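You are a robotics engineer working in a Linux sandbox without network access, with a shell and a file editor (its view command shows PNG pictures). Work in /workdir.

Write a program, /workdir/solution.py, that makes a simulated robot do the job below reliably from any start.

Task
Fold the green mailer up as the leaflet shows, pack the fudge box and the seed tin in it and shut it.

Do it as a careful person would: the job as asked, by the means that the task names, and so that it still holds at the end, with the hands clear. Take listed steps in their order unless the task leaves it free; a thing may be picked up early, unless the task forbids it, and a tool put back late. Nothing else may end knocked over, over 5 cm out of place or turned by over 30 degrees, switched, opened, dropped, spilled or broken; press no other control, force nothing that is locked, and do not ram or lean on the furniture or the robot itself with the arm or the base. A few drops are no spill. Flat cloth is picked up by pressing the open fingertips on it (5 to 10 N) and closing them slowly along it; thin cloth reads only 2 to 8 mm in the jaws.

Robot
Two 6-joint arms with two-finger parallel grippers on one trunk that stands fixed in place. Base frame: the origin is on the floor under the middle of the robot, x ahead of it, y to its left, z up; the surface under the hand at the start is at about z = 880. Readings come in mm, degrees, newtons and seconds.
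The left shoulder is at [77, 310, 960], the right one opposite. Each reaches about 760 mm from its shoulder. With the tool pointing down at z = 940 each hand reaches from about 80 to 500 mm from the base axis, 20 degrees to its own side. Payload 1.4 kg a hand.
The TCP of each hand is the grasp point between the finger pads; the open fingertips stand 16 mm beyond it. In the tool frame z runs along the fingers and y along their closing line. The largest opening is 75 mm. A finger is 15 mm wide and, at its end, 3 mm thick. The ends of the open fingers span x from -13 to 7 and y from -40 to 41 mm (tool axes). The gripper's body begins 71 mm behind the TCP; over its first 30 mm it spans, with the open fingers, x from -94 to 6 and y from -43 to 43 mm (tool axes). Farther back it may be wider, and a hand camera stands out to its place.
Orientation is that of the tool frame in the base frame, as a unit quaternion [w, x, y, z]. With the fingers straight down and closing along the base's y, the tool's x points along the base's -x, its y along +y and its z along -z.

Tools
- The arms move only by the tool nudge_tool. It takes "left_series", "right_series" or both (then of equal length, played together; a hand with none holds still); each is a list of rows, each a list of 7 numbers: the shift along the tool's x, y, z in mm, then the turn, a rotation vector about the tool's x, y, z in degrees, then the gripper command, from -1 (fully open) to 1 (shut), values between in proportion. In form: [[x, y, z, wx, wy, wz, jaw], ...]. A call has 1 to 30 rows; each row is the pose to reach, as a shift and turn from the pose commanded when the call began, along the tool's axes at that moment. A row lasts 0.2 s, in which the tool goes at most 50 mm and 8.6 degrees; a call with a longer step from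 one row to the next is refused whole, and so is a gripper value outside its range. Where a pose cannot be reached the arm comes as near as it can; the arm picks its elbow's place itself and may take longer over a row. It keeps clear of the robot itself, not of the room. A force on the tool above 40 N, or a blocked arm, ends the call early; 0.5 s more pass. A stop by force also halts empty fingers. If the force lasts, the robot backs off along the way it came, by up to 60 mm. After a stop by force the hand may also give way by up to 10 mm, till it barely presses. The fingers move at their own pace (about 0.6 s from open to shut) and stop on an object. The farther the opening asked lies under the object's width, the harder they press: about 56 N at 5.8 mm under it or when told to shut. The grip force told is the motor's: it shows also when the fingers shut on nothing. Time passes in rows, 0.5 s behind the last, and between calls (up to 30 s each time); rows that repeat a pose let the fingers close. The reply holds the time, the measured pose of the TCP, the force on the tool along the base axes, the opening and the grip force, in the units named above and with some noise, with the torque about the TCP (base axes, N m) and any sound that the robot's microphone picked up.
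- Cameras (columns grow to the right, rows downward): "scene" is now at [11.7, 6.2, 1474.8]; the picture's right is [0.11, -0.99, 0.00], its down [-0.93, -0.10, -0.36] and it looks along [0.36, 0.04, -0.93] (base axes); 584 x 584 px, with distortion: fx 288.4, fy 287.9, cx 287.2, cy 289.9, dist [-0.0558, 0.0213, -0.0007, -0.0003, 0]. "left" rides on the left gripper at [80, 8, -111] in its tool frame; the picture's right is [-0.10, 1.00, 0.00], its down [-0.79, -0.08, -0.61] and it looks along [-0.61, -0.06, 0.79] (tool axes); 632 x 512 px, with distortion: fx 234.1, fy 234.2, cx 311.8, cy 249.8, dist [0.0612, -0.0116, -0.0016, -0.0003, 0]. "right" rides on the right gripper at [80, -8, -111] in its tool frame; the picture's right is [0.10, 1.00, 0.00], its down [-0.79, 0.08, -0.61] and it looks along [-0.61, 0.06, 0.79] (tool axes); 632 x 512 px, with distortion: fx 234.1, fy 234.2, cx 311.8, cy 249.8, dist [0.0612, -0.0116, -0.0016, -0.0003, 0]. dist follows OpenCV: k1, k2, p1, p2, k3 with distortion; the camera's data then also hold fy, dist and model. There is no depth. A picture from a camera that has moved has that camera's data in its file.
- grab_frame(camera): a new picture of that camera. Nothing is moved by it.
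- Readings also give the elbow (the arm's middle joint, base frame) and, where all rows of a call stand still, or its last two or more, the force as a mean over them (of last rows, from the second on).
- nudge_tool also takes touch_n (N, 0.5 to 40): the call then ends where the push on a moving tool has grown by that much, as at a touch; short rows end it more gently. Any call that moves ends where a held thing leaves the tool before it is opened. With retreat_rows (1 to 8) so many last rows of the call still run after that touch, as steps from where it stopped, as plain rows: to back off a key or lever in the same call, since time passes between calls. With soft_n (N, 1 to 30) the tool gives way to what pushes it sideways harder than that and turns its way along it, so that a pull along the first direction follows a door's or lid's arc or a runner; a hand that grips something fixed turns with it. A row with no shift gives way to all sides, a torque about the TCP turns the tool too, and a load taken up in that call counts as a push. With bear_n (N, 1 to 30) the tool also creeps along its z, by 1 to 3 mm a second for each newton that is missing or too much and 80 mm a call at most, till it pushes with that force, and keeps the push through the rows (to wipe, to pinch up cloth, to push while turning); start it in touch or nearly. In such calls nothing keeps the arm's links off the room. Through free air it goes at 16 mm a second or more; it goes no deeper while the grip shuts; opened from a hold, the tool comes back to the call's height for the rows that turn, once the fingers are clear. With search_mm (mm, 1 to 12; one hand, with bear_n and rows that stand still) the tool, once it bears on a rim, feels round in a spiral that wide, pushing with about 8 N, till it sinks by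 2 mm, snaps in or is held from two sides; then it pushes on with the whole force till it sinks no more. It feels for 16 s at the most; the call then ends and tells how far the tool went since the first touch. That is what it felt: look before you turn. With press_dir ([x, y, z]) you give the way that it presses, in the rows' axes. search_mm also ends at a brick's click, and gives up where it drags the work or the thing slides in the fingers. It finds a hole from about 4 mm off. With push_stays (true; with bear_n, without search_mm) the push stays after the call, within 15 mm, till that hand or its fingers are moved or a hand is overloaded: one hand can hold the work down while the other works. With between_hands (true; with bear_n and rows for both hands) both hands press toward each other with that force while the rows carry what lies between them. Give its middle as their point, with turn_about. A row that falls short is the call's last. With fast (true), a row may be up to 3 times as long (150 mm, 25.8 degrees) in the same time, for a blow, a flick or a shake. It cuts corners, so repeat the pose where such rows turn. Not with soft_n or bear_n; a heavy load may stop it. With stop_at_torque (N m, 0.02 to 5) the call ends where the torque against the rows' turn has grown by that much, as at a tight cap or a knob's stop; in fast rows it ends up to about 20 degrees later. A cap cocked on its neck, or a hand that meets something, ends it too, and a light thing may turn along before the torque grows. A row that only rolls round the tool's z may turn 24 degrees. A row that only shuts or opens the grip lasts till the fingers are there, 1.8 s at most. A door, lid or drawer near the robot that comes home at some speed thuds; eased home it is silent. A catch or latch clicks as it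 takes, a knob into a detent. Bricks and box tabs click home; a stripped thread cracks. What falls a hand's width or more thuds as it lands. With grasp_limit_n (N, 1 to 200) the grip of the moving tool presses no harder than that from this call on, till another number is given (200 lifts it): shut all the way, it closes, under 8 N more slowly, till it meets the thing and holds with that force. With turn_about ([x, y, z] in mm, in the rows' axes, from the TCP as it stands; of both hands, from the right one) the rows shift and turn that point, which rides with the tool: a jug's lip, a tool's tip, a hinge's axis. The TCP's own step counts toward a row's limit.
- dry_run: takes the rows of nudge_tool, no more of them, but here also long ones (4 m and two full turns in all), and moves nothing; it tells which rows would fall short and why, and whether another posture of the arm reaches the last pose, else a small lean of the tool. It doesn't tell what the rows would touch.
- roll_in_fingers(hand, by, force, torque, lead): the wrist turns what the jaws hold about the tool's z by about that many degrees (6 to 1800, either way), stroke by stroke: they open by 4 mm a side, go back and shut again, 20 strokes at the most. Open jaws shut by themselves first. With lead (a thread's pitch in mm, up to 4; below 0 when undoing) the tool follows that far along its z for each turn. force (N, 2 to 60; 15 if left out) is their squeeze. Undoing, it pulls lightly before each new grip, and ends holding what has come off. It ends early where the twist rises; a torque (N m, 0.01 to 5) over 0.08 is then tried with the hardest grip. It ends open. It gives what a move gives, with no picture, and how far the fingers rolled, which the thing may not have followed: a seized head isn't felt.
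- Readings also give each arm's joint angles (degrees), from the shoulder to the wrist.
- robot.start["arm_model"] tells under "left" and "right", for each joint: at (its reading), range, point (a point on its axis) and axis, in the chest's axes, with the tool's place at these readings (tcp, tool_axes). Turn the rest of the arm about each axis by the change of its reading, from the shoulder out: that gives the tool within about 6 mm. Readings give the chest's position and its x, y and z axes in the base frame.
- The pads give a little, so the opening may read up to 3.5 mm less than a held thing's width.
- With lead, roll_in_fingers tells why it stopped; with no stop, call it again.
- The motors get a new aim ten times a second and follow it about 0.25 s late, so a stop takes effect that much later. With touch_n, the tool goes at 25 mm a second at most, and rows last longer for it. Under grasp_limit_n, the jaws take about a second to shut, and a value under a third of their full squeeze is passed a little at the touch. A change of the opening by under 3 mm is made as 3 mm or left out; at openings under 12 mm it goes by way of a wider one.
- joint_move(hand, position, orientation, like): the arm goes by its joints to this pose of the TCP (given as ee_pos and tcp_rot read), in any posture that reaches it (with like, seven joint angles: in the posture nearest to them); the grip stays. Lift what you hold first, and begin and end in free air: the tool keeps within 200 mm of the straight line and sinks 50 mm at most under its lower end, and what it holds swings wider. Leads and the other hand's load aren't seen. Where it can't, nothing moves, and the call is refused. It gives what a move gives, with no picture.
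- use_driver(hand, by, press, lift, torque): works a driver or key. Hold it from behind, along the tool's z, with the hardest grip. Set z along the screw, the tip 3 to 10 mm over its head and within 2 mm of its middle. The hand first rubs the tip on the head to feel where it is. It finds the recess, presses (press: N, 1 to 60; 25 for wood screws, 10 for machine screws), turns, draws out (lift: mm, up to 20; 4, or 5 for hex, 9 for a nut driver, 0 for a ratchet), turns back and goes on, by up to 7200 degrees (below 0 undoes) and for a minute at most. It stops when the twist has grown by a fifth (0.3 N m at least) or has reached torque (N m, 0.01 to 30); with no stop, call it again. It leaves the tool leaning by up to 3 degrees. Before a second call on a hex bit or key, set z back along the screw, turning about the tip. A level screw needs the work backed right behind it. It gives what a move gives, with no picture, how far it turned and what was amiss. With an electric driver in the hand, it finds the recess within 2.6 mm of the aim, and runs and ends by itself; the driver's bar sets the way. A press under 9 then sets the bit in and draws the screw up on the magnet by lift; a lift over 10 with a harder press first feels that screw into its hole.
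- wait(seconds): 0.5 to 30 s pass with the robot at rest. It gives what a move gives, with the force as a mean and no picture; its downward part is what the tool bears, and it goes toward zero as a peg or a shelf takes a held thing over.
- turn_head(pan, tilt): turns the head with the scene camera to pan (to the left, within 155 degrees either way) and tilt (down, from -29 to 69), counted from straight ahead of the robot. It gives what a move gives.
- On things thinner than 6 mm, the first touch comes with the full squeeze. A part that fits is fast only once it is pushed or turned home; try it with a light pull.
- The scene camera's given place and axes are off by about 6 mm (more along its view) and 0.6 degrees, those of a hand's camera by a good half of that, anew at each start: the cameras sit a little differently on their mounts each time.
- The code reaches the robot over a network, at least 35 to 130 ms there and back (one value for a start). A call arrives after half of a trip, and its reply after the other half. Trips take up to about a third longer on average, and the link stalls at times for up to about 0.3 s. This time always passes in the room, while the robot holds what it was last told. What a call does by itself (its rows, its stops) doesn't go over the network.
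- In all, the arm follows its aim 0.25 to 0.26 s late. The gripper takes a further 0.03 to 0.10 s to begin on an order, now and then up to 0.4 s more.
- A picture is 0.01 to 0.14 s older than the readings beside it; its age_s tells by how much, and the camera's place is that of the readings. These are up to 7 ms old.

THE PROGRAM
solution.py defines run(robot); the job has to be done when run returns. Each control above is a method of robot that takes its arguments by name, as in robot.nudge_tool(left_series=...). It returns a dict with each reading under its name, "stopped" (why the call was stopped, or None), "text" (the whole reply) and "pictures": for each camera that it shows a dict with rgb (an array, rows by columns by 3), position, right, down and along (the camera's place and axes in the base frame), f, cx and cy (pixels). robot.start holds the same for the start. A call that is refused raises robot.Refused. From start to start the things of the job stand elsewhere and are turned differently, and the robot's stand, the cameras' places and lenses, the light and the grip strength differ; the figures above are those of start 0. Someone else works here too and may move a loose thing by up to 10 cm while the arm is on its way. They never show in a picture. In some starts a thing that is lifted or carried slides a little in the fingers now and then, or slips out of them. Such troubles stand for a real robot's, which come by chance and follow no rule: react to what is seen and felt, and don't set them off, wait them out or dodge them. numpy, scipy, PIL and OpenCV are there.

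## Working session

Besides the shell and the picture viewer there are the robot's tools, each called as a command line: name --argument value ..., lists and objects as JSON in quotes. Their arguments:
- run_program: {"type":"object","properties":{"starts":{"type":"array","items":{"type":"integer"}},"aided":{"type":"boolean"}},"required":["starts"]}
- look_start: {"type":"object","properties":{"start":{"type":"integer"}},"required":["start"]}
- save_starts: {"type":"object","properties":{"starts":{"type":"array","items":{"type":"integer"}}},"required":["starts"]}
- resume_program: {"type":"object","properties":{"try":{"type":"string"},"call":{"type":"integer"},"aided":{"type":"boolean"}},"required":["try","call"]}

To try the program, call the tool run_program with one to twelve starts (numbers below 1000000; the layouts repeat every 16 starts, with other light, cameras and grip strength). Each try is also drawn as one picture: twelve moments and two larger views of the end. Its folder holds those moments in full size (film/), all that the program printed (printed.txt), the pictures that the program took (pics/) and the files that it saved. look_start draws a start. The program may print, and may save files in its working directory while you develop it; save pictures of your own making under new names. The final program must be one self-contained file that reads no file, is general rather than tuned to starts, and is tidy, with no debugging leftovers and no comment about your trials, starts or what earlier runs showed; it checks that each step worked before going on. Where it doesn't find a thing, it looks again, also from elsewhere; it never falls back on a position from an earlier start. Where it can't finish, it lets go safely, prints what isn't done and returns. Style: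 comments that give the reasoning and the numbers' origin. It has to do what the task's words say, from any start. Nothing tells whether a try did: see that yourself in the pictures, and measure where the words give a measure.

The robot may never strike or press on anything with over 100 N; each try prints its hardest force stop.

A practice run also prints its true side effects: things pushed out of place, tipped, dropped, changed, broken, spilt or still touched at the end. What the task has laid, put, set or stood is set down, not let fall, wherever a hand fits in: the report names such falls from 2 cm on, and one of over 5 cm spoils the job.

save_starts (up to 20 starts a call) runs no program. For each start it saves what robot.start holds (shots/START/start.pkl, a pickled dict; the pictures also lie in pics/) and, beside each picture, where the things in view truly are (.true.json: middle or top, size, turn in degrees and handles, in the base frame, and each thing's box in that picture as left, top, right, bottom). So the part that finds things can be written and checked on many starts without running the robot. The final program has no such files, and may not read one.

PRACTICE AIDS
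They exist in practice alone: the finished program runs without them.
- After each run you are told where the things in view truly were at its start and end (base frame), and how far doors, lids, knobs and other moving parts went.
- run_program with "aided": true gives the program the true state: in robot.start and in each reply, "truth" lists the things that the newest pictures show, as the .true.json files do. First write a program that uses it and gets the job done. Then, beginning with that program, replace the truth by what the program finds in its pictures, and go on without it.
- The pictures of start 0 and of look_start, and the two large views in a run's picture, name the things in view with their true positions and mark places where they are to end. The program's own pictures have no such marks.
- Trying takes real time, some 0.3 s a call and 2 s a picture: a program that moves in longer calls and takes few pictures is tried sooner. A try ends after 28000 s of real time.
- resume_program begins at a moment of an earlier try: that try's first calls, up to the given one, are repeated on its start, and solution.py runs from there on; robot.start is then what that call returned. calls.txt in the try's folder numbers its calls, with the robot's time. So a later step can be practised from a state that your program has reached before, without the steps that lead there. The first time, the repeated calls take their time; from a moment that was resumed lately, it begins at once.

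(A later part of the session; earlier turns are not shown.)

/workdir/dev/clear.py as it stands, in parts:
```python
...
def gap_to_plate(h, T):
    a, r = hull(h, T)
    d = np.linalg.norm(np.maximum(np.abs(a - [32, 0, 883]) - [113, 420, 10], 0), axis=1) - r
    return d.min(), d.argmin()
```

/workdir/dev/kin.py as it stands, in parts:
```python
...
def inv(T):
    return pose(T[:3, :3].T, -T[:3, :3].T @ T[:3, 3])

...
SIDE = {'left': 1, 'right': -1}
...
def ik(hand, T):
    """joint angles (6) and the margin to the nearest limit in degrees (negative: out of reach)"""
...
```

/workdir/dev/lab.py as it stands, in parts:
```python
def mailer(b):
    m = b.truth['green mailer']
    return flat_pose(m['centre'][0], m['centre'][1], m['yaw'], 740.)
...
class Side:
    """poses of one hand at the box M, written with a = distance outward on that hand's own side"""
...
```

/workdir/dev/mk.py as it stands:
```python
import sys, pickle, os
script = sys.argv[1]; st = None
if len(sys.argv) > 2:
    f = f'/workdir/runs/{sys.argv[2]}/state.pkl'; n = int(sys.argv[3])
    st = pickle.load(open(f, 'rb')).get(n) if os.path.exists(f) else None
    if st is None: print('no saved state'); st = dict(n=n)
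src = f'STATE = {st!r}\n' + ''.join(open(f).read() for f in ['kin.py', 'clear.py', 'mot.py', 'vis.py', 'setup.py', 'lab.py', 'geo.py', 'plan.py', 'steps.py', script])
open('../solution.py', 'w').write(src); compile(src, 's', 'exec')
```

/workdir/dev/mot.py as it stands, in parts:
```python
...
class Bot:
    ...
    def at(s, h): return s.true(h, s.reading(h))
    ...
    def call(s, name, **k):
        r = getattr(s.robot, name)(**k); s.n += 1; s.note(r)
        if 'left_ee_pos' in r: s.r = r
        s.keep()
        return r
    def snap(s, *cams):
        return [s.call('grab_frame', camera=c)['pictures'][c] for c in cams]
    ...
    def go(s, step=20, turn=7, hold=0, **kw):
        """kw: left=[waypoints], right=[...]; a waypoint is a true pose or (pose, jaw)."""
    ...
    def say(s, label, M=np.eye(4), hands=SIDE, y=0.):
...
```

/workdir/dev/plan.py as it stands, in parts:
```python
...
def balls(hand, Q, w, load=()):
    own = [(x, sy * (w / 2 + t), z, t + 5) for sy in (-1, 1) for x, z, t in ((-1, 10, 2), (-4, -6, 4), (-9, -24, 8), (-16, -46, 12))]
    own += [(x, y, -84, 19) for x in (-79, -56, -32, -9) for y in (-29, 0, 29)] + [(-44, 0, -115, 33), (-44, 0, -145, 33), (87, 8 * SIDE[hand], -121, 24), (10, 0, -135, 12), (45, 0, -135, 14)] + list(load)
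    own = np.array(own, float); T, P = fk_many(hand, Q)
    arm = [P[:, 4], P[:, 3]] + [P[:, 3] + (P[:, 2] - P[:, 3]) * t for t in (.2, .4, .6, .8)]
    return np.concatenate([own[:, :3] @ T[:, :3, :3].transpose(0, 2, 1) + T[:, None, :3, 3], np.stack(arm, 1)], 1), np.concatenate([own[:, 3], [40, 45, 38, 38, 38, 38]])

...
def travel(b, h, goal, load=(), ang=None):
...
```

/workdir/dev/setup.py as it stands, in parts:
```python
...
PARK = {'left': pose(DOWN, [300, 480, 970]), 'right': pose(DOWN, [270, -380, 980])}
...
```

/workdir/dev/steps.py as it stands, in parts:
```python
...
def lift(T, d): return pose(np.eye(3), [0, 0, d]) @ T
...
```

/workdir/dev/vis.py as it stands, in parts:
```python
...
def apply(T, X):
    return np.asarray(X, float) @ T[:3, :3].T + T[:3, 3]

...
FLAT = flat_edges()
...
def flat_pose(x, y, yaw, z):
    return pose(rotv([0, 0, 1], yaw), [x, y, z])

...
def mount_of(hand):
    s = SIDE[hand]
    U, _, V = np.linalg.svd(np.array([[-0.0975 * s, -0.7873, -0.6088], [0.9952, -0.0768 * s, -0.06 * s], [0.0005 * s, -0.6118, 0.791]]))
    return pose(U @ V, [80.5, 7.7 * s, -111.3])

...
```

```bash
cd /workdir/dev; df -h /workdir | tail -1; cat > e37.py <<'E'

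def run(robot):
    b = Bot(robot, {h: (np.zeros(6),) * 3 for h in SIDE}); rng = np.random.default_rng(int(abs(b.r['left_ee_pos'][0]) * 10)); log = []
    def shot(c, tag):
        b.snap(c); log.append((c, tag, b.n, {k: v for k, v in b.r.items() if k not in ('pictures', 'text', 'arm_model', 'truth')}, dict(b.cmd))); pickle.dump(log, open('shots.pkl', 'wb'))
    M = mailer(b); b.ang = {}
    for h in SIDE: travel(b, h, PARK[h])
    shot('scene', 'start')
    for h in SIDE:
        H = Side(h, flat_pose(390, 120 if h == 'left' else 90, -90, 740)); n = 0
        while n < 14:
            T = H(rng.uniform([-40, -90, 60], [200, 90, 150]), (rng.uniform(0, 60), rng.uniform(-15, 40), rng.uniform(-200, 20)))
            if ik(h, T)[1] < 12 or gap_to_plate(h, T)[0] < 75 or (balls(h, [ik(h, T)[0]], 75)[0][0, :, 2] - balls(h, [ik(h, T)[0]], 75)[1]).min() < 785: continue
            C = T @ mount_of(h); X = apply(inv(C), apply(M, FLAT[0])); px = X[:, :2] / np.maximum(X[:, 2:], 1) * 234
            if ((abs(px[:, 0]) < 300) & (px[:, 1] > -240) & (px[:, 1] < -20 + abs(px[:, 0]) * .4) & (X[:, 2] > 30) & (np.linalg.norm(X, axis=1) < 520)).sum() < 110: continue
            try: travel(b, h, (T, -1 if n % 3 else 1))
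            except ValueError: continue
            b.call('wait', seconds=0.5); shot(h, 'view'); n += 1
        for lu in (0, 35):
            T = max((Side(h, M)([a, 0, 35], (lu, lv, az)) for a in (30, 80) for lv in (0, 10) for az in (180, 210, 240)), key=lambda T: min(ik(h, T)[1], gap_to_plate(h, T)[0] - 60, 25) + (T[0, 0] < 0))
            if ik(h, T)[1] < 3: continue
            try: travel(b, h, (lift(T, 15), 1))
            except ValueError: continue
            b.go(**{h: [lift(T, -8)]}, step=10)
            b.go(**{h: [lift(T, -62)]}, step=3, touch_n=8); shot(h, 'touch'); b.say('touch', M, [h])
            b.go(**{h: [lift(b.at(h), 50)]})
        travel(b, h, PARK[h])
    shot('scene', 'end')
E
python3 mk.py e37.py
```

```text
/dev/vda        252G  1.8G   80G   3% /
```

run_program --starts '[0,1,2,3,4,5,6,7,8,10,12,13]' --aided true

```text
start 0: the program ran to its end; ended at 134 s after 110 calls; force stops 0; side effects: none; picture: runs/047_start0/film.png
truly, at the start (base frame, mm): green mailer middle [352.0, 92.0, 741.0], turned -76.0 degrees; fudge box middle [465.0, -228.0, 759.0], turned 94.0 degrees; green mailer inside top [356.0, 93.0, 743.0], turned -76.0 degrees; seed tin middle [565.0, -226.0, 758.0], turned 87.0 degrees; coffee bean beaker middle [390.0, -600.0, 920.0], turned 90.0 degrees; sponge middle [535.0, -505.0, 896.0]; green mailer left inner wall middle [299.0, 298.0, 741.0], turned to 0.0 degrees (shut 90.0, open 0.0); green mailer left wall top middle [308.0, 263.0, 741.0], turned to 0.0 degrees (shut 90.0, open 0.0); green mailer left outer wall middle [317.0, 229.0, 741.0], turned to 0.0 degrees (shut 90.0, open 0.0); green mailer left back ear middle [413.0, 247.0, 741.0], turned to 0.0 degrees (shut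 90.0, open 0.0); green mailer left front ear middle [224.0, 198.0, 741.0], turned to -0.0 degrees (shut 90.0, open 0.0); green mailer left lid wing middle [513.0, 259.0, 741.0], turned to 0.0 degrees (shut 90.0, open 0.0); gift board middle [515.0, -227.0, 744.0], turned 91.0 degrees
truly, at the end (base frame, mm): green mailer middle [352.0, 92.0, 741.0], turned -76.0 degrees; fudge box middle [465.0, -228.0, 759.0], turned 94.0 degrees; green mailer inside top [356.0, 93.0, 743.0], turned -76.0 degrees; seed tin middle [565.0, -226.0, 758.0], turned 87.0 degrees; coffee bean beaker middle [390.0, -600.0, 920.0], turned 90.0 degrees; green mailer left inner wall middle [299.0, 298.0, 742.0], turned to -0.0 degrees (shut 90.0, open 0.0); sponge middle [535.0, -505.0, 896.0]; green mailer left wall top middle [308.0, 264.0, 742.0], turned to -0.0 degrees (shut 90.0, open 0.0); green mailer left outer wall middle [317.0, 229.0, 742.0], turned to 0.0 degrees (shut 90.0, open 0.0); green mailer left back ear middle [413.0, 247.0, 742.0], turned to 0.0 degrees (shut 90.0, open 0.0); green mailer left front ear middle [224.0, 198.0, 742.0], turned to 0.0 degrees (shut 90.0, open 0.0); gift board middle [515.0, -227.0, 744.0], turned 91.0 degrees; green mailer left lid wing middle [513.0, 259.0, 742.0], turned to 0.0 degrees (shut 90.0, open 0.0); green mailer right inner wall middle [405.0, -113.0, 742.0], turned to -0.0 degrees (shut 90.0, open 0.0); green mailer right front ear middle [291.0, -63.0, 742.0], turned to 0.0 degrees (shut 90.0, open 0.0); green mailer right wall top middle [397.0, -79.0, 742.0], turned to -0.0 degrees (shut 90.0, open 0.0)
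truly, parts that move: green mailer left inner wall turns from 90 (shut) to 0 (open) degrees: 0 at the start, 0 to 0 on the way, -0 at the end; green mailer left wall top turns from 90 (shut) to 0 (open) degrees: 0 at the start, 0 to 0 on the way, -0 at the end; green mailer left outer wall turns from 90 (shut) to 0 (open) degrees: 0 at the start, 0 to 0 on the way, 0 at the end; green mailer left back ear turns from 90 (shut) to 0 (open) degrees: 0 at the start, 0 to 0 on the way, 0 at the end; green mailer left front ear turns from 90 (shut) to 0 (open) degrees: -0 at the start, -0 to -0 on the way, 0 at the end; green mailer left lid wing turns from 90 (shut) to 0 (open) degrees: 0 at the start, 0 to 0 on the way, 0 at the end; green mailer right inner wall turns from 90 (shut) to 0 (open) degrees: 0 at the start, 0 to 0 on the way, -0 at the end; green mailer right front ear turns from 90 (shut) to 0 (open) degrees: -0 at the start, -0 to -0 on the way, 0 at the end

start 1: the program ran to its end; ended at 126 s after 110 calls; force stops 0; side effects: none; picture: runs/047_start1/film.png
truly, at the start (base frame, mm): green mailer middle [369.0, 151.0, 741.0], turned -92.0 degrees; fudge box middle [481.0, -165.0, 759.0], turned -50.0 degrees; green mailer inside top [373.0, 151.0, 743.0], turned -92.0 degrees; seed tin middle [401.0, -225.0, 758.0], turned -57.0 degrees; coffee bean beaker middle [390.0, -600.0, 920.0], turned 90.0 degrees; green mailer front wall middle [270.0, 154.0, 741.0], turned to 0.0 degrees (shut 90.0, open 0.0); sponge middle [535.0, -505.0, 896.0]; green mailer left front ear middle [275.0, 289.0, 741.0], turned to -0.0 degrees (shut 90.0, open 0.0); green mailer right front ear middle [268.0, 19.0, 741.0], turned to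 -0.0 degrees (shut 90.0, open 0.0); green mailer left outer wall middle [373.0, 292.0, 741.0], turned to 0.0 degrees (shut 90.0, open 0.0); green mailer right outer wall middle [365.0, 10.0, 741.0], turned to 0.0 degrees (shut 90.0, open 0.0); green mailer back wall middle [468.0, 149.0, 741.0], turned to -0.0 degrees (shut 90.0, open 0.0); green mailer left wall top middle [374.0, 328.0, 741.0], turned to 0.0 degrees (shut 90.0, open 0.0); green mailer right wall top middle [364.0, -25.0, 741.0], turned to 0.0 degrees (shut 90.0, open 0.0); green mailer left back ear middle [470.0, 283.0, 741.0], turned to 0.0 degrees (shut 90.0, open 0.0); green mailer right back ear middle [463.0, 14.0, 741.0], turned to 0.0 degrees (shut 90.0, open 0.0)
truly, at the end (base frame, mm): green mailer middle [369.0, 152.0, 741.0], turned -92.0 degrees; fudge box middle [481.0, -165.0, 759.0], turned -50.0 degrees; green mailer inside top [373.0, 152.0, 743.0], turned -92.0 degrees; seed tin middle [401.0, -225.0, 758.0], turned -57.0 degrees; coffee bean beaker middle [390.0, -600.0, 920.0], turned 90.0 degrees; green mailer left inner wall middle [375.0, 364.0, 742.0], turned to -0.0 degrees (shut 90.0, open 0.0); green mailer left wall top middle [374.0, 329.0, 742.0], turned to -0.0 degrees (shut 90.0, open 0.0); green mailer left front ear middle [275.0, 289.0, 742.0], turned to 0.0 degrees (shut 90.0, open 0.0); sponge middle [535.0, -505.0, 896.0]; green mailer left outer wall middle [373.0, 293.0, 742.0], turned to 0.0 degrees (shut 90.0, open 0.0); gift board middle [441.0, -195.0, 744.0], turned -53.0 degrees; green mailer left back ear middle [471.0, 284.0, 742.0], turned to 0.0 degrees (shut 90.0, open 0.0); green mailer front wall middle [271.0, 154.0, 742.0], turned to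 0.0 degrees (shut 90.0, open 0.0); green mailer right inner wall middle [363.0, -60.0, 742.0], turned to -0.0 degrees (shut 90.0, open 0.0); green mailer left lid wing middle [570.0, 268.0, 742.0], turned to 0.0 degrees (shut 90.0, open 0.0); green mailer back wall middle [468.0, 149.0, 742.0], turned to 0.0 degrees (shut 90.0, open 0.0)
truly, parts that move: green mailer front wall turns from 90 (shut) to 0 (open) degrees: 0 at the start, 0 to 0 on the way, 0 at the end; green mailer left front ear turns from 90 (shut) to 0 (open) degrees: -0 at the start, -0 to -0 on the way, 0 at the end; green mailer right front ear turns from 90 (shut) to 0 (open) degrees: -0 at the start, -0 to -0 on the way, 0 at the end; green mailer left outer wall turns from 90 (shut) to 0 (open) degrees: 0 at the start, 0 to 0 on the way, 0 at the end; green mailer right outer wall turns from 90 (shut) to 0 (open) degrees: 0 at the start, 0 to 0 on the way, 0 at the end; green mailer back wall turns from 90 (shut) to 0 (open) degrees: -0 at the start, -0 to -0 on the way, 0 at the end; green mailer left wall top turns from 90 (shut) to 0 (open) degrees: 0 at the start, 0 to 0 on the way, -0 at the end; green mailer right wall top turns from 90 (shut) to 0 (open) degrees: 0 at the start, 0 to 0 on the way, -0 at the end

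start 2: the program ran to its end; ended at 119 s after 105 calls; force stops 0; side effects: none; picture: runs/047_start2/film.png
truly, at the start (base frame, mm): green mailer middle [428.0, 110.0, 741.0], turned -31.0 degrees; fudge box middle [400.0, -291.0, 759.0], turned 65.0 degrees; green mailer inside top [430.0, 114.0, 743.0], turned -31.0 degrees; seed tin middle [488.0, -338.0, 758.0], turned 58.0 degrees; green mailer left lid wing middle [427.0, 342.0, 741.0], turned to 0.0 degrees (shut 90.0, open 0.0); gift board middle [444.0, -314.0, 744.0], turned 62.0 degrees; green mailer left back ear middle [364.0, 264.0, 741.0], turned to 0.0 degrees (shut 90.0, open 0.0); green mailer tuck flap middle [579.0, 358.0, 741.0], turned to -0.0 degrees (shut 90.0, open 0.0); green mailer lid middle [530.0, 278.0, 741.0], turned to 0.0 degrees (shut 90.0, open 0.0); green mailer left inner wall middle [247.0, 221.0, 741.0], turned to 0.0 degrees (shut 90.0, open 0.0); green mailer left wall top middle [277.0, 203.0, 741.0], turned to 0.0 degrees (shut 90.0, open 0.0); green mailer right front ear middle [492.0, -43.0, 741.0], turned to -0.0 degrees (shut 90.0, open 0.0); green mailer left outer wall middle [307.0, 184.0, 741.0], turned to 0.0 degrees (shut 90.0, open 0.0); green mailer front wall middle [376.0, 26.0, 741.0], turned to 0.0 degrees (shut 90.0, open 0.0); green mailer back wall middle [479.0, 195.0, 741.0], turned to -0.0 degrees (shut 90.0, open 0.0); green mailer left front ear middle [262.0, 97.0, 741.0], turned to -0.0 degrees (shut 90.0, open 0.0)
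truly, at the end (base frame, mm): green mailer middle [428.0, 110.0, 741.0], turned -31.0 degrees; fudge box middle [400.0, -291.0, 759.0], turned 65.0 degrees; green mailer inside top [430.0, 114.0, 743.0], turned -31.0 degrees; seed tin middle [488.0, -338.0, 758.0], turned 58.0 degrees; green mailer left lid wing middle [427.0, 342.0, 742.0], turned to 0.0 degrees (shut 90.0, open 0.0); gift board middle [444.0, -314.0, 744.0], turned 62.0 degrees; green mailer left back ear middle [364.0, 264.0, 742.0], turned to 0.0 degrees (shut 90.0, open 0.0); green mailer left inner wall middle [247.0, 221.0, 742.0], turned to -0.0 degrees (shut 90.0, open 0.0); coffee bean beaker middle [390.0, -700.0, 920.0], turned 90.0 degrees; green mailer left wall top middle [277.0, 203.0, 742.0], turned to -0.0 degrees (shut 90.0, open 0.0); sponge middle [535.0, -605.0, 896.0]; green mailer left outer wall middle [307.0, 184.0, 742.0], turned to 0.0 degrees (shut 90.0, open 0.0); green mailer lid middle [530.0, 278.0, 742.0], turned to -0.0 degrees (shut 90.0, open 0.0); green mailer tuck flap middle [579.0, 358.0, 741.0], turned to 0.0 degrees (shut 90.0, open 0.0); green mailer back wall middle [479.0, 195.0, 742.0], turned to 0.0 degrees (shut 90.0, open 0.0); green mailer left front ear middle [262.0, 97.0, 742.0], turned to 0.0 degrees (shut 90.0, open 0.0)
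truly, parts that move: green mailer left lid wing turns from 90 (shut) to 0 (open) degrees: 0 at the start, 0 to 0 on the way, 0 at the end; green mailer left back ear turns from 90 (shut) to 0 (open) degrees: 0 at the start, 0 to 0 on the way, 0 at the end; green mailer tuck flap turns from 90 (shut) to 0 (open) degrees: -0 at the start, -0 to -0 on the way, 0 at the end; green mailer lid turns from 90 (shut) to 0 (open) degrees: 0 at the start, 0 to 0 on the way, -0 at the end; green mailer left inner wall turns from 90 (shut) to 0 (open) degrees: 0 at the start, 0 to 0 on the way, -0 at the end; green mailer left wall top turns from 90 (shut) to 0 (open) degrees: 0 at the start, 0 to 0 on the way, -0 at the end; green mailer right front ear turns from 90 (shut) to 0 (open) degrees: -0 at the start, -0 to -0 on the way, 0 at the end; green mailer left outer wall turns from 90 (shut) to 0 (open) degrees: 0 at the start, 0 to 0 on the way, 0 at the end

start 3: the program ran to its end; ended at 122 s after 110 calls; force stops 0; side effects: none; picture: runs/047_start3/film.png
truly, at the start (base frame, mm): green mailer middle [331.0, 84.0, 741.0], turned -59.0 degrees; fudge box middle [416.0, -285.0, 759.0], turned 120.0 degrees; green mailer inside top [335.0, 86.0, 743.0], turned -59.0 degrees; seed tin middle [505.0, -240.0, 758.0], turned 113.0 degrees; coffee bean beaker middle [340.0, -650.0, 920.0], turned 90.0 degrees; sponge middle [485.0, -555.0, 896.0]; green mailer left outer wall middle [258.0, 204.0, 741.0], turned to 0.0 degrees (shut 90.0, open 0.0); green mailer back wall middle [416.0, 135.0, 741.0], turned to -0.0 degrees (shut 90.0, open 0.0); green mailer front wall middle [247.0, 33.0, 741.0], turned to 0.0 degrees (shut 90.0,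 open 0.0); green mailer left back ear middle [345.0, 250.0, 741.0], turned to 0.0 degrees (shut 90.0, open 0.0); green mailer left wall top middle [240.0, 235.0, 741.0], turned to 0.0 degrees (shut 90.0, open 0.0); green mailer left front ear middle [178.0, 149.0, 741.0], turned to -0.0 degrees (shut 90.0, open 0.0); green mailer left inner wall middle [221.0, 265.0, 741.0], turned to 0.0 degrees (shut 90.0, open 0.0); green mailer right outer wall middle [404.0, -37.0, 741.0], turned to 0.0 degrees (shut 90.0, open 0.0); green mailer lid middle [499.0, 186.0, 741.0], turned to 0.0 degrees (shut 90.0, open 0.0); green mailer right back ear middle [485.0, 19.0, 741.0], turned to 0.0 degrees (shut 90.0, open 0.0)
truly, at the end (base frame, mm): green mailer middle [331.0, 84.0, 741.0], turned -59.0 degrees; fudge box middle [416.0, -285.0, 759.0], turned 120.0 degrees; green mailer inside top [335.0, 86.0, 743.0], turned -59.0 degrees; seed tin middle [505.0, -240.0, 758.0], turned 113.0 degrees; coffee bean beaker middle [340.0, -650.0, 920.0], turned 90.0 degrees; sponge middle [485.0, -555.0, 896.0]; green mailer left inner wall middle [221.0, 265.0, 741.0], turned to -0.0 degrees (shut 90.0, open 0.0); green mailer left lid wing middle [438.0, 290.0, 741.0], turned to 0.0 degrees (shut 90.0, open 0.0); green mailer left back ear middle [345.0, 250.0, 742.0], turned to 0.0 degrees (shut 90.0, open 0.0); gift board middle [460.0, -263.0, 744.0], turned 117.0 degrees; green mailer left wall top middle [240.0, 235.0, 741.0], turned to -0.0 degrees (shut 90.0, open 0.0); green mailer left outer wall middle [258.0, 204.0, 741.0], turned to -0.0 degrees (shut 90.0, open 0.0); green mailer right front ear middle [318.0, -82.0, 742.0], turned to 0.0 degrees (shut 90.0, open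 0.0); green mailer right inner wall middle [441.0, -98.0, 741.0], turned to -0.0 degrees (shut 90.0, open 0.0); green mailer lid middle [499.0, 186.0, 741.0], turned to 0.0 degrees (shut 90.0, open 0.0); green mailer left front ear middle [178.0, 149.0, 742.0], turned to 0.0 degrees (shut 90.0, open 0.0)
truly, parts that move: green mailer left outer wall turns from 90 (shut) to 0 (open) degrees: 0 at the start, 0 to 0 on the way, -0 at the end; green mailer back wall turns from 90 (shut) to 0 (open) degrees: -0 at the start, -0 to -0 on the way, -0 at the end; green mailer front wall turns from 90 (shut) to 0 (open) degrees: 0 at the start, 0 to 0 on the way, 0 at the end; green mailer left back ear turns from 90 (shut) to 0 (open) degrees: 0 at the start, 0 to 0 on the way, 0 at the end; green mailer left wall top turns from 90 (shut) to 0 (open) degrees: 0 at the start, 0 to 0 on the way, -0 at the end; green mailer left front ear turns from 90 (shut) to 0 (open) degrees: -0 at the start, -0 to -0 on the way, 0 at the end; green mailer left inner wall turns from 90 (shut) to 0 (open) degrees: 0 at the start, 0 to 0 on the way, -0 at the end; green mailer right outer wall turns from 90 (shut) to 0 (open) degrees: 0 at the start, 0 to 0 on the way, 0 at the end

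start 4: the program ran to its end; ended at 118 s after 100 calls; force stops 0; side effects: none; picture: runs/047_start4/film.png
truly, at the start (base frame, mm): green mailer middle [484.0, 166.0, 741.0], turned -62.0 degrees; fudge box middle [507.0, -293.0, 759.0], turned 24.0 degrees; green mailer inside top [487.0, 168.0, 743.0], turned -62.0 degrees; seed tin middle [543.0, -386.0, 758.0], turned 17.0 degrees; green mailer left inner wall middle [385.0, 353.0, 741.0], turned to 0.0 degrees (shut 90.0, open 0.0); green mailer left wall top middle [401.0, 322.0, 741.0], turned to 0.0 degrees (shut 90.0, open 0.0); coffee bean beaker middle [440.0, -700.0, 920.0], turned 90.0 degrees; green mailer left outer wall middle [418.0, 290.0, 741.0], turned to 0.0 degrees (shut 90.0, open 0.0); green mailer left back ear middle [507.0, 331.0, 741.0], turned to 0.0 degrees (shut 90.0, open 0.0); green mailer left front ear middle [335.0, 239.0, 741.0], turned to -0.0 degrees (shut 90.0, open 0.0); green mailer left lid wing middle [602.0, 365.0, 741.0], turned to 0.0 degrees (shut 90.0, open 0.0); sponge middle [585.0, -605.0, 896.0]; gift board middle [525.0, -340.0, 744.0], turned 21.0 degrees; green mailer back wall middle [572.0, 212.0, 741.0], turned to -0.0 degrees (shut 90.0, open 0.0); green mailer front wall middle [397.0, 120.0, 741.0], turned to 0.0 degrees (shut 90.0, open 0.0); green mailer lid middle [658.0, 257.0, 741.0], turned to 0.0 degrees (shut 90.0, open 0.0)
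truly, at the end (base frame, mm): green mailer middle [484.0, 166.0, 741.0], turned -62.0 degrees; fudge box middle [507.0, -293.0, 759.0], turned 24.0 degrees; green mailer inside top [487.0, 168.0, 743.0], turned -62.0 degrees; seed tin middle [543.0, -386.0, 758.0], turned 17.0 degrees; green mailer left inner wall middle [385.0, 353.0, 741.0], turned to -0.0 degrees (shut 90.0, open 0.0); green mailer left wall top middle [401.0, 322.0, 741.0], turned to -0.0 degrees (shut 90.0, open 0.0); green mailer left outer wall middle [418.0, 290.0, 741.0], turned to 0.0 degrees (shut 90.0, open 0.0); green mailer left front ear middle [335.0, 239.0, 742.0], turned to -0.0 degrees (shut 90.0, open 0.0); green mailer left back ear middle [507.0, 331.0, 742.0], turned to 0.0 degrees (shut 90.0, open 0.0); gift board middle [525.0, -340.0, 744.0], turned 21.0 degrees; coffee bean beaker middle [440.0, -700.0, 920.0], turned 90.0 degrees; green mailer left lid wing middle [602.0, 365.0, 741.0], turned to 0.0 degrees (shut 90.0, open 0.0); sponge middle [585.0, -605.0, 896.0]; green mailer front wall middle [397.0, 120.0, 742.0], turned to 0.0 degrees (shut 90.0, open 0.0); green mailer back wall middle [572.0, 212.0, 741.0], turned to -0.0 degrees (shut 90.0, open 0.0)
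truly, parts that move: green mailer left inner wall turns from 90 (shut) to 0 (open) degrees: 0 at the start, 0 to 0 on the way, -0 at the end; green mailer left wall top turns from 90 (shut) to 0 (open) degrees: 0 at the start, 0 to 0 on the way, -0 at the end; green mailer left outer wall turns from 90 (shut) to 0 (open) degrees: 0 at the start, 0 to 0 on the way, 0 at the end; green mailer left back ear turns from 90 (shut) to 0 (open) degrees: 0 at the start, 0 to 0 on the way, 0 at the end; green mailer left front ear turns from 90 (shut) to 0 (open) degrees: -0 at the start, -0 to -0 on the way, -0 at the end; green mailer left lid wing turns from 90 (shut) to 0 (open) degrees: 0 at the start, 0 to 0 on the way, 0 at the end; green mailer back wall turns from 90 (shut) to 0 (open) degrees: -0 at the start, -0 to -0 on the way, -0 at the end; green mailer front wall turns from 90 (shut) to 0 (open) degrees: 0 at the start, 0 to 0 on the way, 0 at the end

start 5: the program ran to its end; ended at 128 s after 110 calls; force stops 0; side effects: none; picture: runs/047_start5/film.png
truly, at the start (base frame, mm): green mailer middle [310.0, 138.0, 741.0], turned -79.0 degrees; fudge box middle [300.0, -295.0, 759.0], turned 153.0 degrees; green mailer inside top [314.0, 138.0, 743.0], turned -79.0 degrees; seed tin middle [350.0, -209.0, 758.0], turned 146.0 degrees; coffee bean beaker middle [390.0, -650.0, 920.0], turned 90.0 degrees; sponge middle [535.0, -555.0, 896.0]; green mailer back wall middle [407.0, 157.0, 741.0], turned to -0.0 degrees (shut 90.0, open 0.0); green mailer right outer wall middle [338.0, -1.0, 741.0], turned to 0.0 degrees (shut 90.0, open 0.0); green mailer front wall middle [213.0, 118.0, 741.0], turned to 0.0 degrees (shut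 90.0, open 0.0); green mailer right back ear middle [433.0, 25.0, 741.0], turned to 0.0 degrees (shut 90.0, open 0.0); green mailer right wall top middle [345.0, -36.0, 741.0], turned to 0.0 degrees (shut 90.0, open 0.0); green mailer right front ear middle [241.0, -14.0, 741.0], turned to -0.0 degrees (shut 90.0, open 0.0); green mailer left outer wall middle [282.0, 276.0, 741.0], turned to 0.0 degrees (shut 90.0, open 0.0); green mailer right inner wall middle [352.0, -70.0, 741.0], turned to 0.0 degrees (shut 90.0, open 0.0); green mailer left back ear middle [379.0, 289.0, 741.0], turned to 0.0 degrees (shut 90.0, open 0.0); green mailer lid middle [503.0, 177.0, 741.0], turned to 0.0 degrees (shut 90.0, open 0.0)
truly, at the end (base frame, mm): green mailer middle [310.0, 138.0, 741.0], turned -79.0 degrees; fudge box middle [300.0, -295.0, 759.0], turned 153.0 degrees; green mailer inside top [314.0, 138.0, 743.0], turned -79.0 degrees; seed tin middle [350.0, -209.0, 758.0], turned 146.0 degrees; green mailer left inner wall middle [268.0, 346.0, 742.0], turned to -0.0 degrees (shut 90.0, open 0.0); gift board middle [325.0, -252.0, 744.0], turned 150.0 degrees; green mailer left wall top middle [275.0, 311.0, 742.0], turned to -0.0 degrees (shut 90.0, open 0.0); coffee bean beaker middle [390.0, -650.0, 920.0], turned 90.0 degrees; green mailer left back ear middle [379.0, 289.0, 742.0], turned to 0.0 degrees (shut 90.0, open 0.0); green mailer left outer wall middle [282.0, 276.0, 742.0], turned to 0.0 degrees (shut 90.0, open 0.0); sponge middle [535.0, -555.0, 896.0]; green mailer left lid wing middle [480.0, 296.0, 742.0], turned to 0.0 degrees (shut 90.0, open 0.0); green mailer left front ear middle [188.0, 250.0, 742.0], turned to 0.0 degrees (shut 90.0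, open 0.0); green mailer right inner wall middle [352.0, -70.0, 742.0], turned to -0.0 degrees (shut 90.0, open 0.0); green mailer back wall middle [407.0, 157.0, 741.0], turned to -0.0 degrees (shut 90.0, open 0.0); green mailer right wall top middle [345.0, -36.0, 742.0], turned to -0.0 degrees (shut 90.0, open 0.0)
truly, parts that move: green mailer back wall turns from 90 (shut) to 0 (open) degrees: -0 at the start, -0 to -0 on the way, -0 at the end; green mailer right outer wall turns from 90 (shut) to 0 (open) degrees: 0 at the start, 0 to 0 on the way, 0 at the end; green mailer front wall turns from 90 (shut) to 0 (open) degrees: 0 at the start, 0 to 0 on the way, 0 at the end; green mailer right back ear turns from 90 (shut) to 0 (open) degrees: 0 at the start, 0 to 0 on the way, 0 at the end; green mailer right wall top turns from 90 (shut) to 0 (open) degrees: 0 at the start, 0 to 0 on the way, -0 at the end; green mailer right front ear turns from 90 (shut) to 0 (open) degrees: -0 at the start, -0 to -0 on the way, 0 at the end; green mailer left outer wall turns from 90 (shut) to 0 (open) degrees: 0 at the start, 0 to 0 on the way, 0 at the end; green mailer right inner wall turns from 90 (shut) to 0 (open) degrees: 0 at the start, 0 to 0 on the way, -0 at the end

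start 6: the program ran to its end; ended at 137 s after 110 calls; force stops 0; side effects: none; picture: runs/047_start6/film.png
truly, at the start (base frame, mm): green mailer middle [430.0, 118.0, 741.0], turned -112.0 degrees; fudge box middle [493.0, -295.0, 759.0], turned -76.0 degrees; green mailer inside top [434.0, 117.0, 743.0], turned -112.0 degrees; seed tin middle [395.0, -315.0, 758.0], turned -83.0 degrees; green mailer left front ear middle [391.0, 280.0, 741.0], turned to -0.0 degrees (shut 90.0, open 0.0); coffee bean beaker middle [440.0, -700.0, 920.0], turned 90.0 degrees; green mailer left inner wall middle [511.0, 315.0, 741.0], turned to 0.0 degrees (shut 90.0, open 0.0); green mailer left wall top middle [498.0, 282.0, 741.0], turned to 0.0 degrees (shut 90.0, open 0.0); green mailer left outer wall middle [484.0, 249.0, 741.0], turned to 0.0 degrees (shut 90.0, open 0.0); gift board middle [444.0, -305.0, 744.0], turned -79.0 degrees; sponge middle [585.0, -605.0, 896.0]; green mailer front wall middle [339.0, 156.0, 741.0], turned to 0.0 degrees (shut 90.0, open 0.0); green mailer left back ear middle [572.0, 206.0, 741.0], turned to 0.0 degrees (shut 90.0, open 0.0)
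truly, at the end (base frame, mm): green mailer middle [430.0, 119.0, 741.0], turned -112.0 degrees; fudge box middle [493.0, -295.0, 759.0], turned -76.0 degrees; green mailer inside top [434.0, 117.0, 743.0], turned -112.0 degrees; seed tin middle [395.0, -315.0, 758.0], turned -83.0 degrees; gift board middle [444.0, -305.0, 744.0], turned -79.0 degrees; green mailer left front ear middle [392.0, 281.0, 742.0], turned to 0.0 degrees (shut 90.0, open 0.0); green mailer left inner wall middle [511.0, 315.0, 742.0], turned to -0.0 degrees (shut 90.0, open 0.0); green mailer left wall top middle [498.0, 282.0, 742.0], turned to -0.0 degrees (shut 90.0, open 0.0); coffee bean beaker middle [440.0, -700.0, 920.0], turned 90.0 degrees; green mailer left outer wall middle [484.0, 249.0, 742.0], turned to 0.0 degrees (shut 90.0, open 0.0); green mailer right inner wall middle [349.0, -77.0, 742.0], turned to -0.0 degrees (shut 90.0, open 0.0); sponge middle [585.0, -605.0, 896.0]; green mailer front wall middle [339.0, 156.0, 742.0], turned to 0.0 degrees (shut 90.0, open 0.0); green mailer right wall top middle [363.0, -45.0, 742.0], turned to -0.0 degrees (shut 90.0, open 0.0); green mailer left back ear middle [572.0, 206.0, 742.0], turned to 0.0 degrees (shut 90.0, open 0.0)
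truly, parts that move: green mailer left front ear turns from 90 (shut) to 0 (open) degrees: -0 at the start, -0 to -0 on the way, 0 at the end; green mailer left inner wall turns from 90 (shut) to 0 (open) degrees: 0 at the start, 0 to 0 on the way, -0 at the end; green mailer left wall top turns from 90 (shut) to 0 (open) degrees: 0 at the start, 0 to 0 on the way, -0 at the end; green mailer left outer wall turns from 90 (shut) to 0 (open) degrees: 0 at the start, 0 to 0 on the way, 0 at the end; green mailer front wall turns from 90 (shut) to 0 (open) degrees: 0 at the start, 0 to 0 on the way, 0 at the end; green mailer left back ear turns from 90 (shut) to 0 (open) degrees: 0 at the start, 0 to 0 on the way, 0 at the end; green mailer right inner wall turns from 90 (shut) to 0 (open) degrees: 0 at the start, 0 to 0 on the way, -0 at the end; green mailer right wall top turns from 90 (shut) to 0 (open) degrees: 0 at the start, 0 to 0 on the way, -0 at the end

start 7: the program ran to its end; ended at 120 s after 110 calls; force stops 0; side effects: none; picture: runs/047_start7/film.png
truly, at the start (base frame, mm): green mailer middle [334.0, 149.0, 741.0], turned -77.0 degrees; fudge box middle [591.0, -39.0, 759.0], turned 18.0 degrees; green mailer inside top [338.0, 150.0, 743.0], turned -77.0 degrees; seed tin middle [616.0, -136.0, 758.0], turned 11.0 degrees; green mailer left outer wall middle [302.0, 286.0, 741.0], turned to 0.0 degrees (shut 90.0, open 0.0); green mailer back wall middle [431.0, 172.0, 741.0], turned to -0.0 degrees (shut 90.0, open 0.0); green mailer left back ear middle [398.0, 303.0, 741.0], turned to 0.0 degrees (shut 90.0, open 0.0); green mailer front wall middle [238.0, 127.0, 741.0], turned to 0.0 degrees (shut 90.0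, open 0.0); green mailer left wall top middle [294.0, 321.0, 741.0], turned to 0.0 degrees (shut 90.0, open 0.0); green mailer left front ear middle [208.0, 258.0, 741.0], turned to -0.0 degrees (shut 90.0, open 0.0); green mailer left inner wall middle [286.0, 356.0, 741.0], turned to 0.0 degrees (shut 90.0, open 0.0); green mailer lid middle [526.0, 194.0, 741.0], turned to 0.0 degrees (shut 90.0, open 0.0); green mailer right outer wall middle [367.0, 12.0, 741.0], turned to 0.0 degrees (shut 90.0, open 0.0); green mailer left lid wing middle [499.0, 313.0, 741.0], turned to 0.0 degrees (shut 90.0, open 0.0); green mailer right back ear middle [460.0, 40.0, 741.0], turned to 0.0 degrees (shut 90.0, open 0.0); green mailer right front ear middle [270.0, -4.0, 741.0], turned to -0.0 degrees (shut 90.0, open 0.0)
truly, at the end (base frame, mm): green mailer middle [334.0, 149.0, 741.0], turned -77.0 degrees; fudge box middle [591.0, -39.0, 759.0], turned 18.0 degrees; green mailer inside top [338.0, 150.0, 743.0], turned -77.0 degrees; seed tin middle [616.0, -136.0, 758.0], turned 11.0 degrees; green mailer left inner wall middle [286.0, 356.0, 741.0], turned to -0.0 degrees (shut 90.0, open 0.0); green mailer left wall top middle [294.0, 321.0, 741.0], turned to -0.0 degrees (shut 90.0, open 0.0); green mailer left outer wall middle [302.0, 286.0, 741.0], turned to -0.0 degrees (shut 90.0, open 0.0); green mailer left back ear middle [398.0, 303.0, 742.0], turned to 0.0 degrees (shut 90.0, open 0.0); green mailer left front ear middle [208.0, 258.0, 742.0], turned to 0.0 degrees (shut 90.0, open 0.0); green mailer left lid wing middle [499.0, 313.0, 742.0], turned to 0.0 degrees (shut 90.0, open 0.0); green mailer leaflet middle [676.0, 571.0, 873.0], turned -44.0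 degrees; green mailer back wall middle [431.0, 172.0, 742.0], turned to 0.0 degrees (shut 90.0, open 0.0); green mailer right inner wall middle [383.0, -57.0, 741.0], turned to -0.0 degrees (shut 90.0, open 0.0); green mailer front wall middle [238.0, 127.0, 742.0], turned to 0.0 degrees (shut 90.0, open 0.0); green mailer lid middle [526.0, 194.0, 741.0], turned to -0.0 degrees (shut 90.0, open 0.0); green mailer right wall top middle [375.0, -23.0, 742.0], turned to -0.0 degrees (shut 90.0, open 0.0)
truly, parts that move: green mailer left outer wall turns from 90 (shut) to 0 (open) degrees: 0 at the start, 0 to 0 on the way, -0 at the end; green mailer back wall turns from 90 (shut) to 0 (open) degrees: -0 at the start, -0 to -0 on the way, 0 at the end; green mailer left back ear turns from 90 (shut) to 0 (open) degrees: 0 at the start, 0 to 0 on the way, 0 at the end; green mailer front wall turns from 90 (shut) to 0 (open) degrees: 0 at the start, 0 to 0 on the way, 0 at the end; green mailer left wall top turns from 90 (shut) to 0 (open) degrees: 0 at the start, 0 to 0 on the way, -0 at the end; green mailer left front ear turns from 90 (shut) to 0 (open) degrees: -0 at the start, -0 to -0 on the way, 0 at the end; green mailer left inner wall turns from 90 (shut) to 0 (open) degrees: 0 at the start, 0 to 0 on the way, -0 at the end; green mailer lid turns from 90 (shut) to 0 (open) degrees: 0 at the start, 0 to 0 on the way, -0 at the end

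start 8: the program ran to its end; ended at 128 s after 110 calls; force stops 0; side effects: none; picture: runs/047_start8/film.png
truly, at the start (base frame, mm): green mailer middle [329.0, 183.0, 741.0], turned -98.0 degrees; fudge box middle [489.0, -235.0, 759.0], turned -169.0 degrees; green mailer inside top [333.0, 183.0, 743.0], turned -98.0 degrees; seed tin middle [476.0, -136.0, 758.0], turned -176.0 degrees; coffee bean beaker middle [340.0, -650.0, 920.0], turned 90.0 degrees; sponge middle [485.0, -555.0, 896.0]; green mailer right outer wall middle [310.0, 43.0, 741.0], turned to 0.0 degrees (shut 90.0, open 0.0); green mailer front wall middle [231.0, 196.0, 741.0], turned to 0.0 degrees (shut 90.0, open 0.0); green mailer right front ear middle [214.0, 62.0, 741.0], turned to -0.0 degrees (shut 90.0, open 0.0); green mailer back wall middle [427.0, 170.0, 741.0], turned to -0.0 degrees (shut 90.0, open 0.0); green mailer right wall top middle [305.0, 8.0, 741.0], turned to 0.0 degrees (shut 90.0, open 0.0); green mailer right back ear middle [408.0, 37.0, 741.0], turned to 0.0 degrees (shut 90.0, open 0.0); green mailer right inner wall middle [301.0, -27.0, 741.0], turned to 0.0 degrees (shut 90.0, open 0.0); green mailer left outer wall middle [347.0, 323.0, 741.0], turned to 0.0 degrees (shut 90.0, open 0.0); green mailer left front ear middle [250.0, 330.0, 741.0], turned to -0.0 degrees (shut 90.0, open 0.0); green mailer lid middle [523.0, 157.0, 741.0], turned to 0.0 degrees (shut 90.0, open 0.0)
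truly, at the end (base frame, mm): green mailer middle [329.0, 183.0, 742.0], turned -98.0 degrees; fudge box middle [489.0, -235.0, 759.0], turned -169.0 degrees; green mailer inside top [333.0, 183.0, 743.0], turned -98.0 degrees; seed tin middle [476.0, -136.0, 758.0], turned -176.0 degrees; green mailer left inner wall middle [357.0, 394.0, 742.0], turned to -0.0 degrees (shut 90.0, open 0.0); green mailer left wall top middle [352.0, 359.0, 742.0], turned to -0.0 degrees (shut 90.0, open 0.0); green mailer left front ear middle [250.0, 330.0, 742.0], turned to 0.0 degrees (shut 90.0, open 0.0); green mailer left outer wall middle [347.0, 323.0, 742.0], turned to 0.0 degrees (shut 90.0, open 0.0); coffee bean beaker middle [340.0, -650.0, 920.0], turned 90.0 degrees; sponge middle [485.0, -555.0, 896.0]; green mailer left back ear middle [443.0, 304.0, 742.0], turned to 0.0 degrees (shut 90.0, open 0.0); gift board middle [482.0, -186.0, 744.0], turned -172.0 degrees; green mailer front wall middle [231.0, 196.0, 742.0], turned to 0.0 degrees (shut 90.0, open 0.0); green mailer left lid wing middle [541.0, 277.0, 742.0], turned to 0.0 degrees (shut 90.0, open 0.0); green mailer back wall middle [427.0, 170.0, 741.0], turned to -0.0 degrees (shut 90.0, open 0.0); green mailer right inner wall middle [301.0, -27.0, 742.0], turned to -0.0 degrees (shut 90.0, open 0.0)
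truly, parts that move: green mailer right outer wall turns from 90 (shut) to 0 (open) degrees: 0 at the start, 0 to 0 on the way, 0 at the end; green mailer front wall turns from 90 (shut) to 0 (open) degrees: 0 at the start, 0 to 0 on the way, 0 at the end; green mailer right front ear turns from 90 (shut) to 0 (open) degrees: -0 at the start, -0 to -0 on the way, 0 at the end; green mailer back wall turns from 90 (shut) to 0 (open) degrees: -0 at the start, -0 to -0 on the way, -0 at the end; green mailer right wall top turns from 90 (shut) to 0 (open) degrees: 0 at the start, 0 to 0 on the way, -0 at the end; green mailer right back ear turns from 90 (shut) to 0 (open) degrees: 0 at the start, 0 to 0 on the way, 0 at the end; green mailer right inner wall turns from 90 (shut) to 0 (open) degrees: 0 at the start, 0 to 0 on the way, -0 at the end; green mailer left outer wall turns from 90 (shut) to 0 (open) degrees: 0 at the start, 0 to 0 on the way, 0 at the end

start 10: the program ran to its end; ended at 125 s after 110 calls; force stops 0; side effects: none; picture: runs/047_start10/film.png
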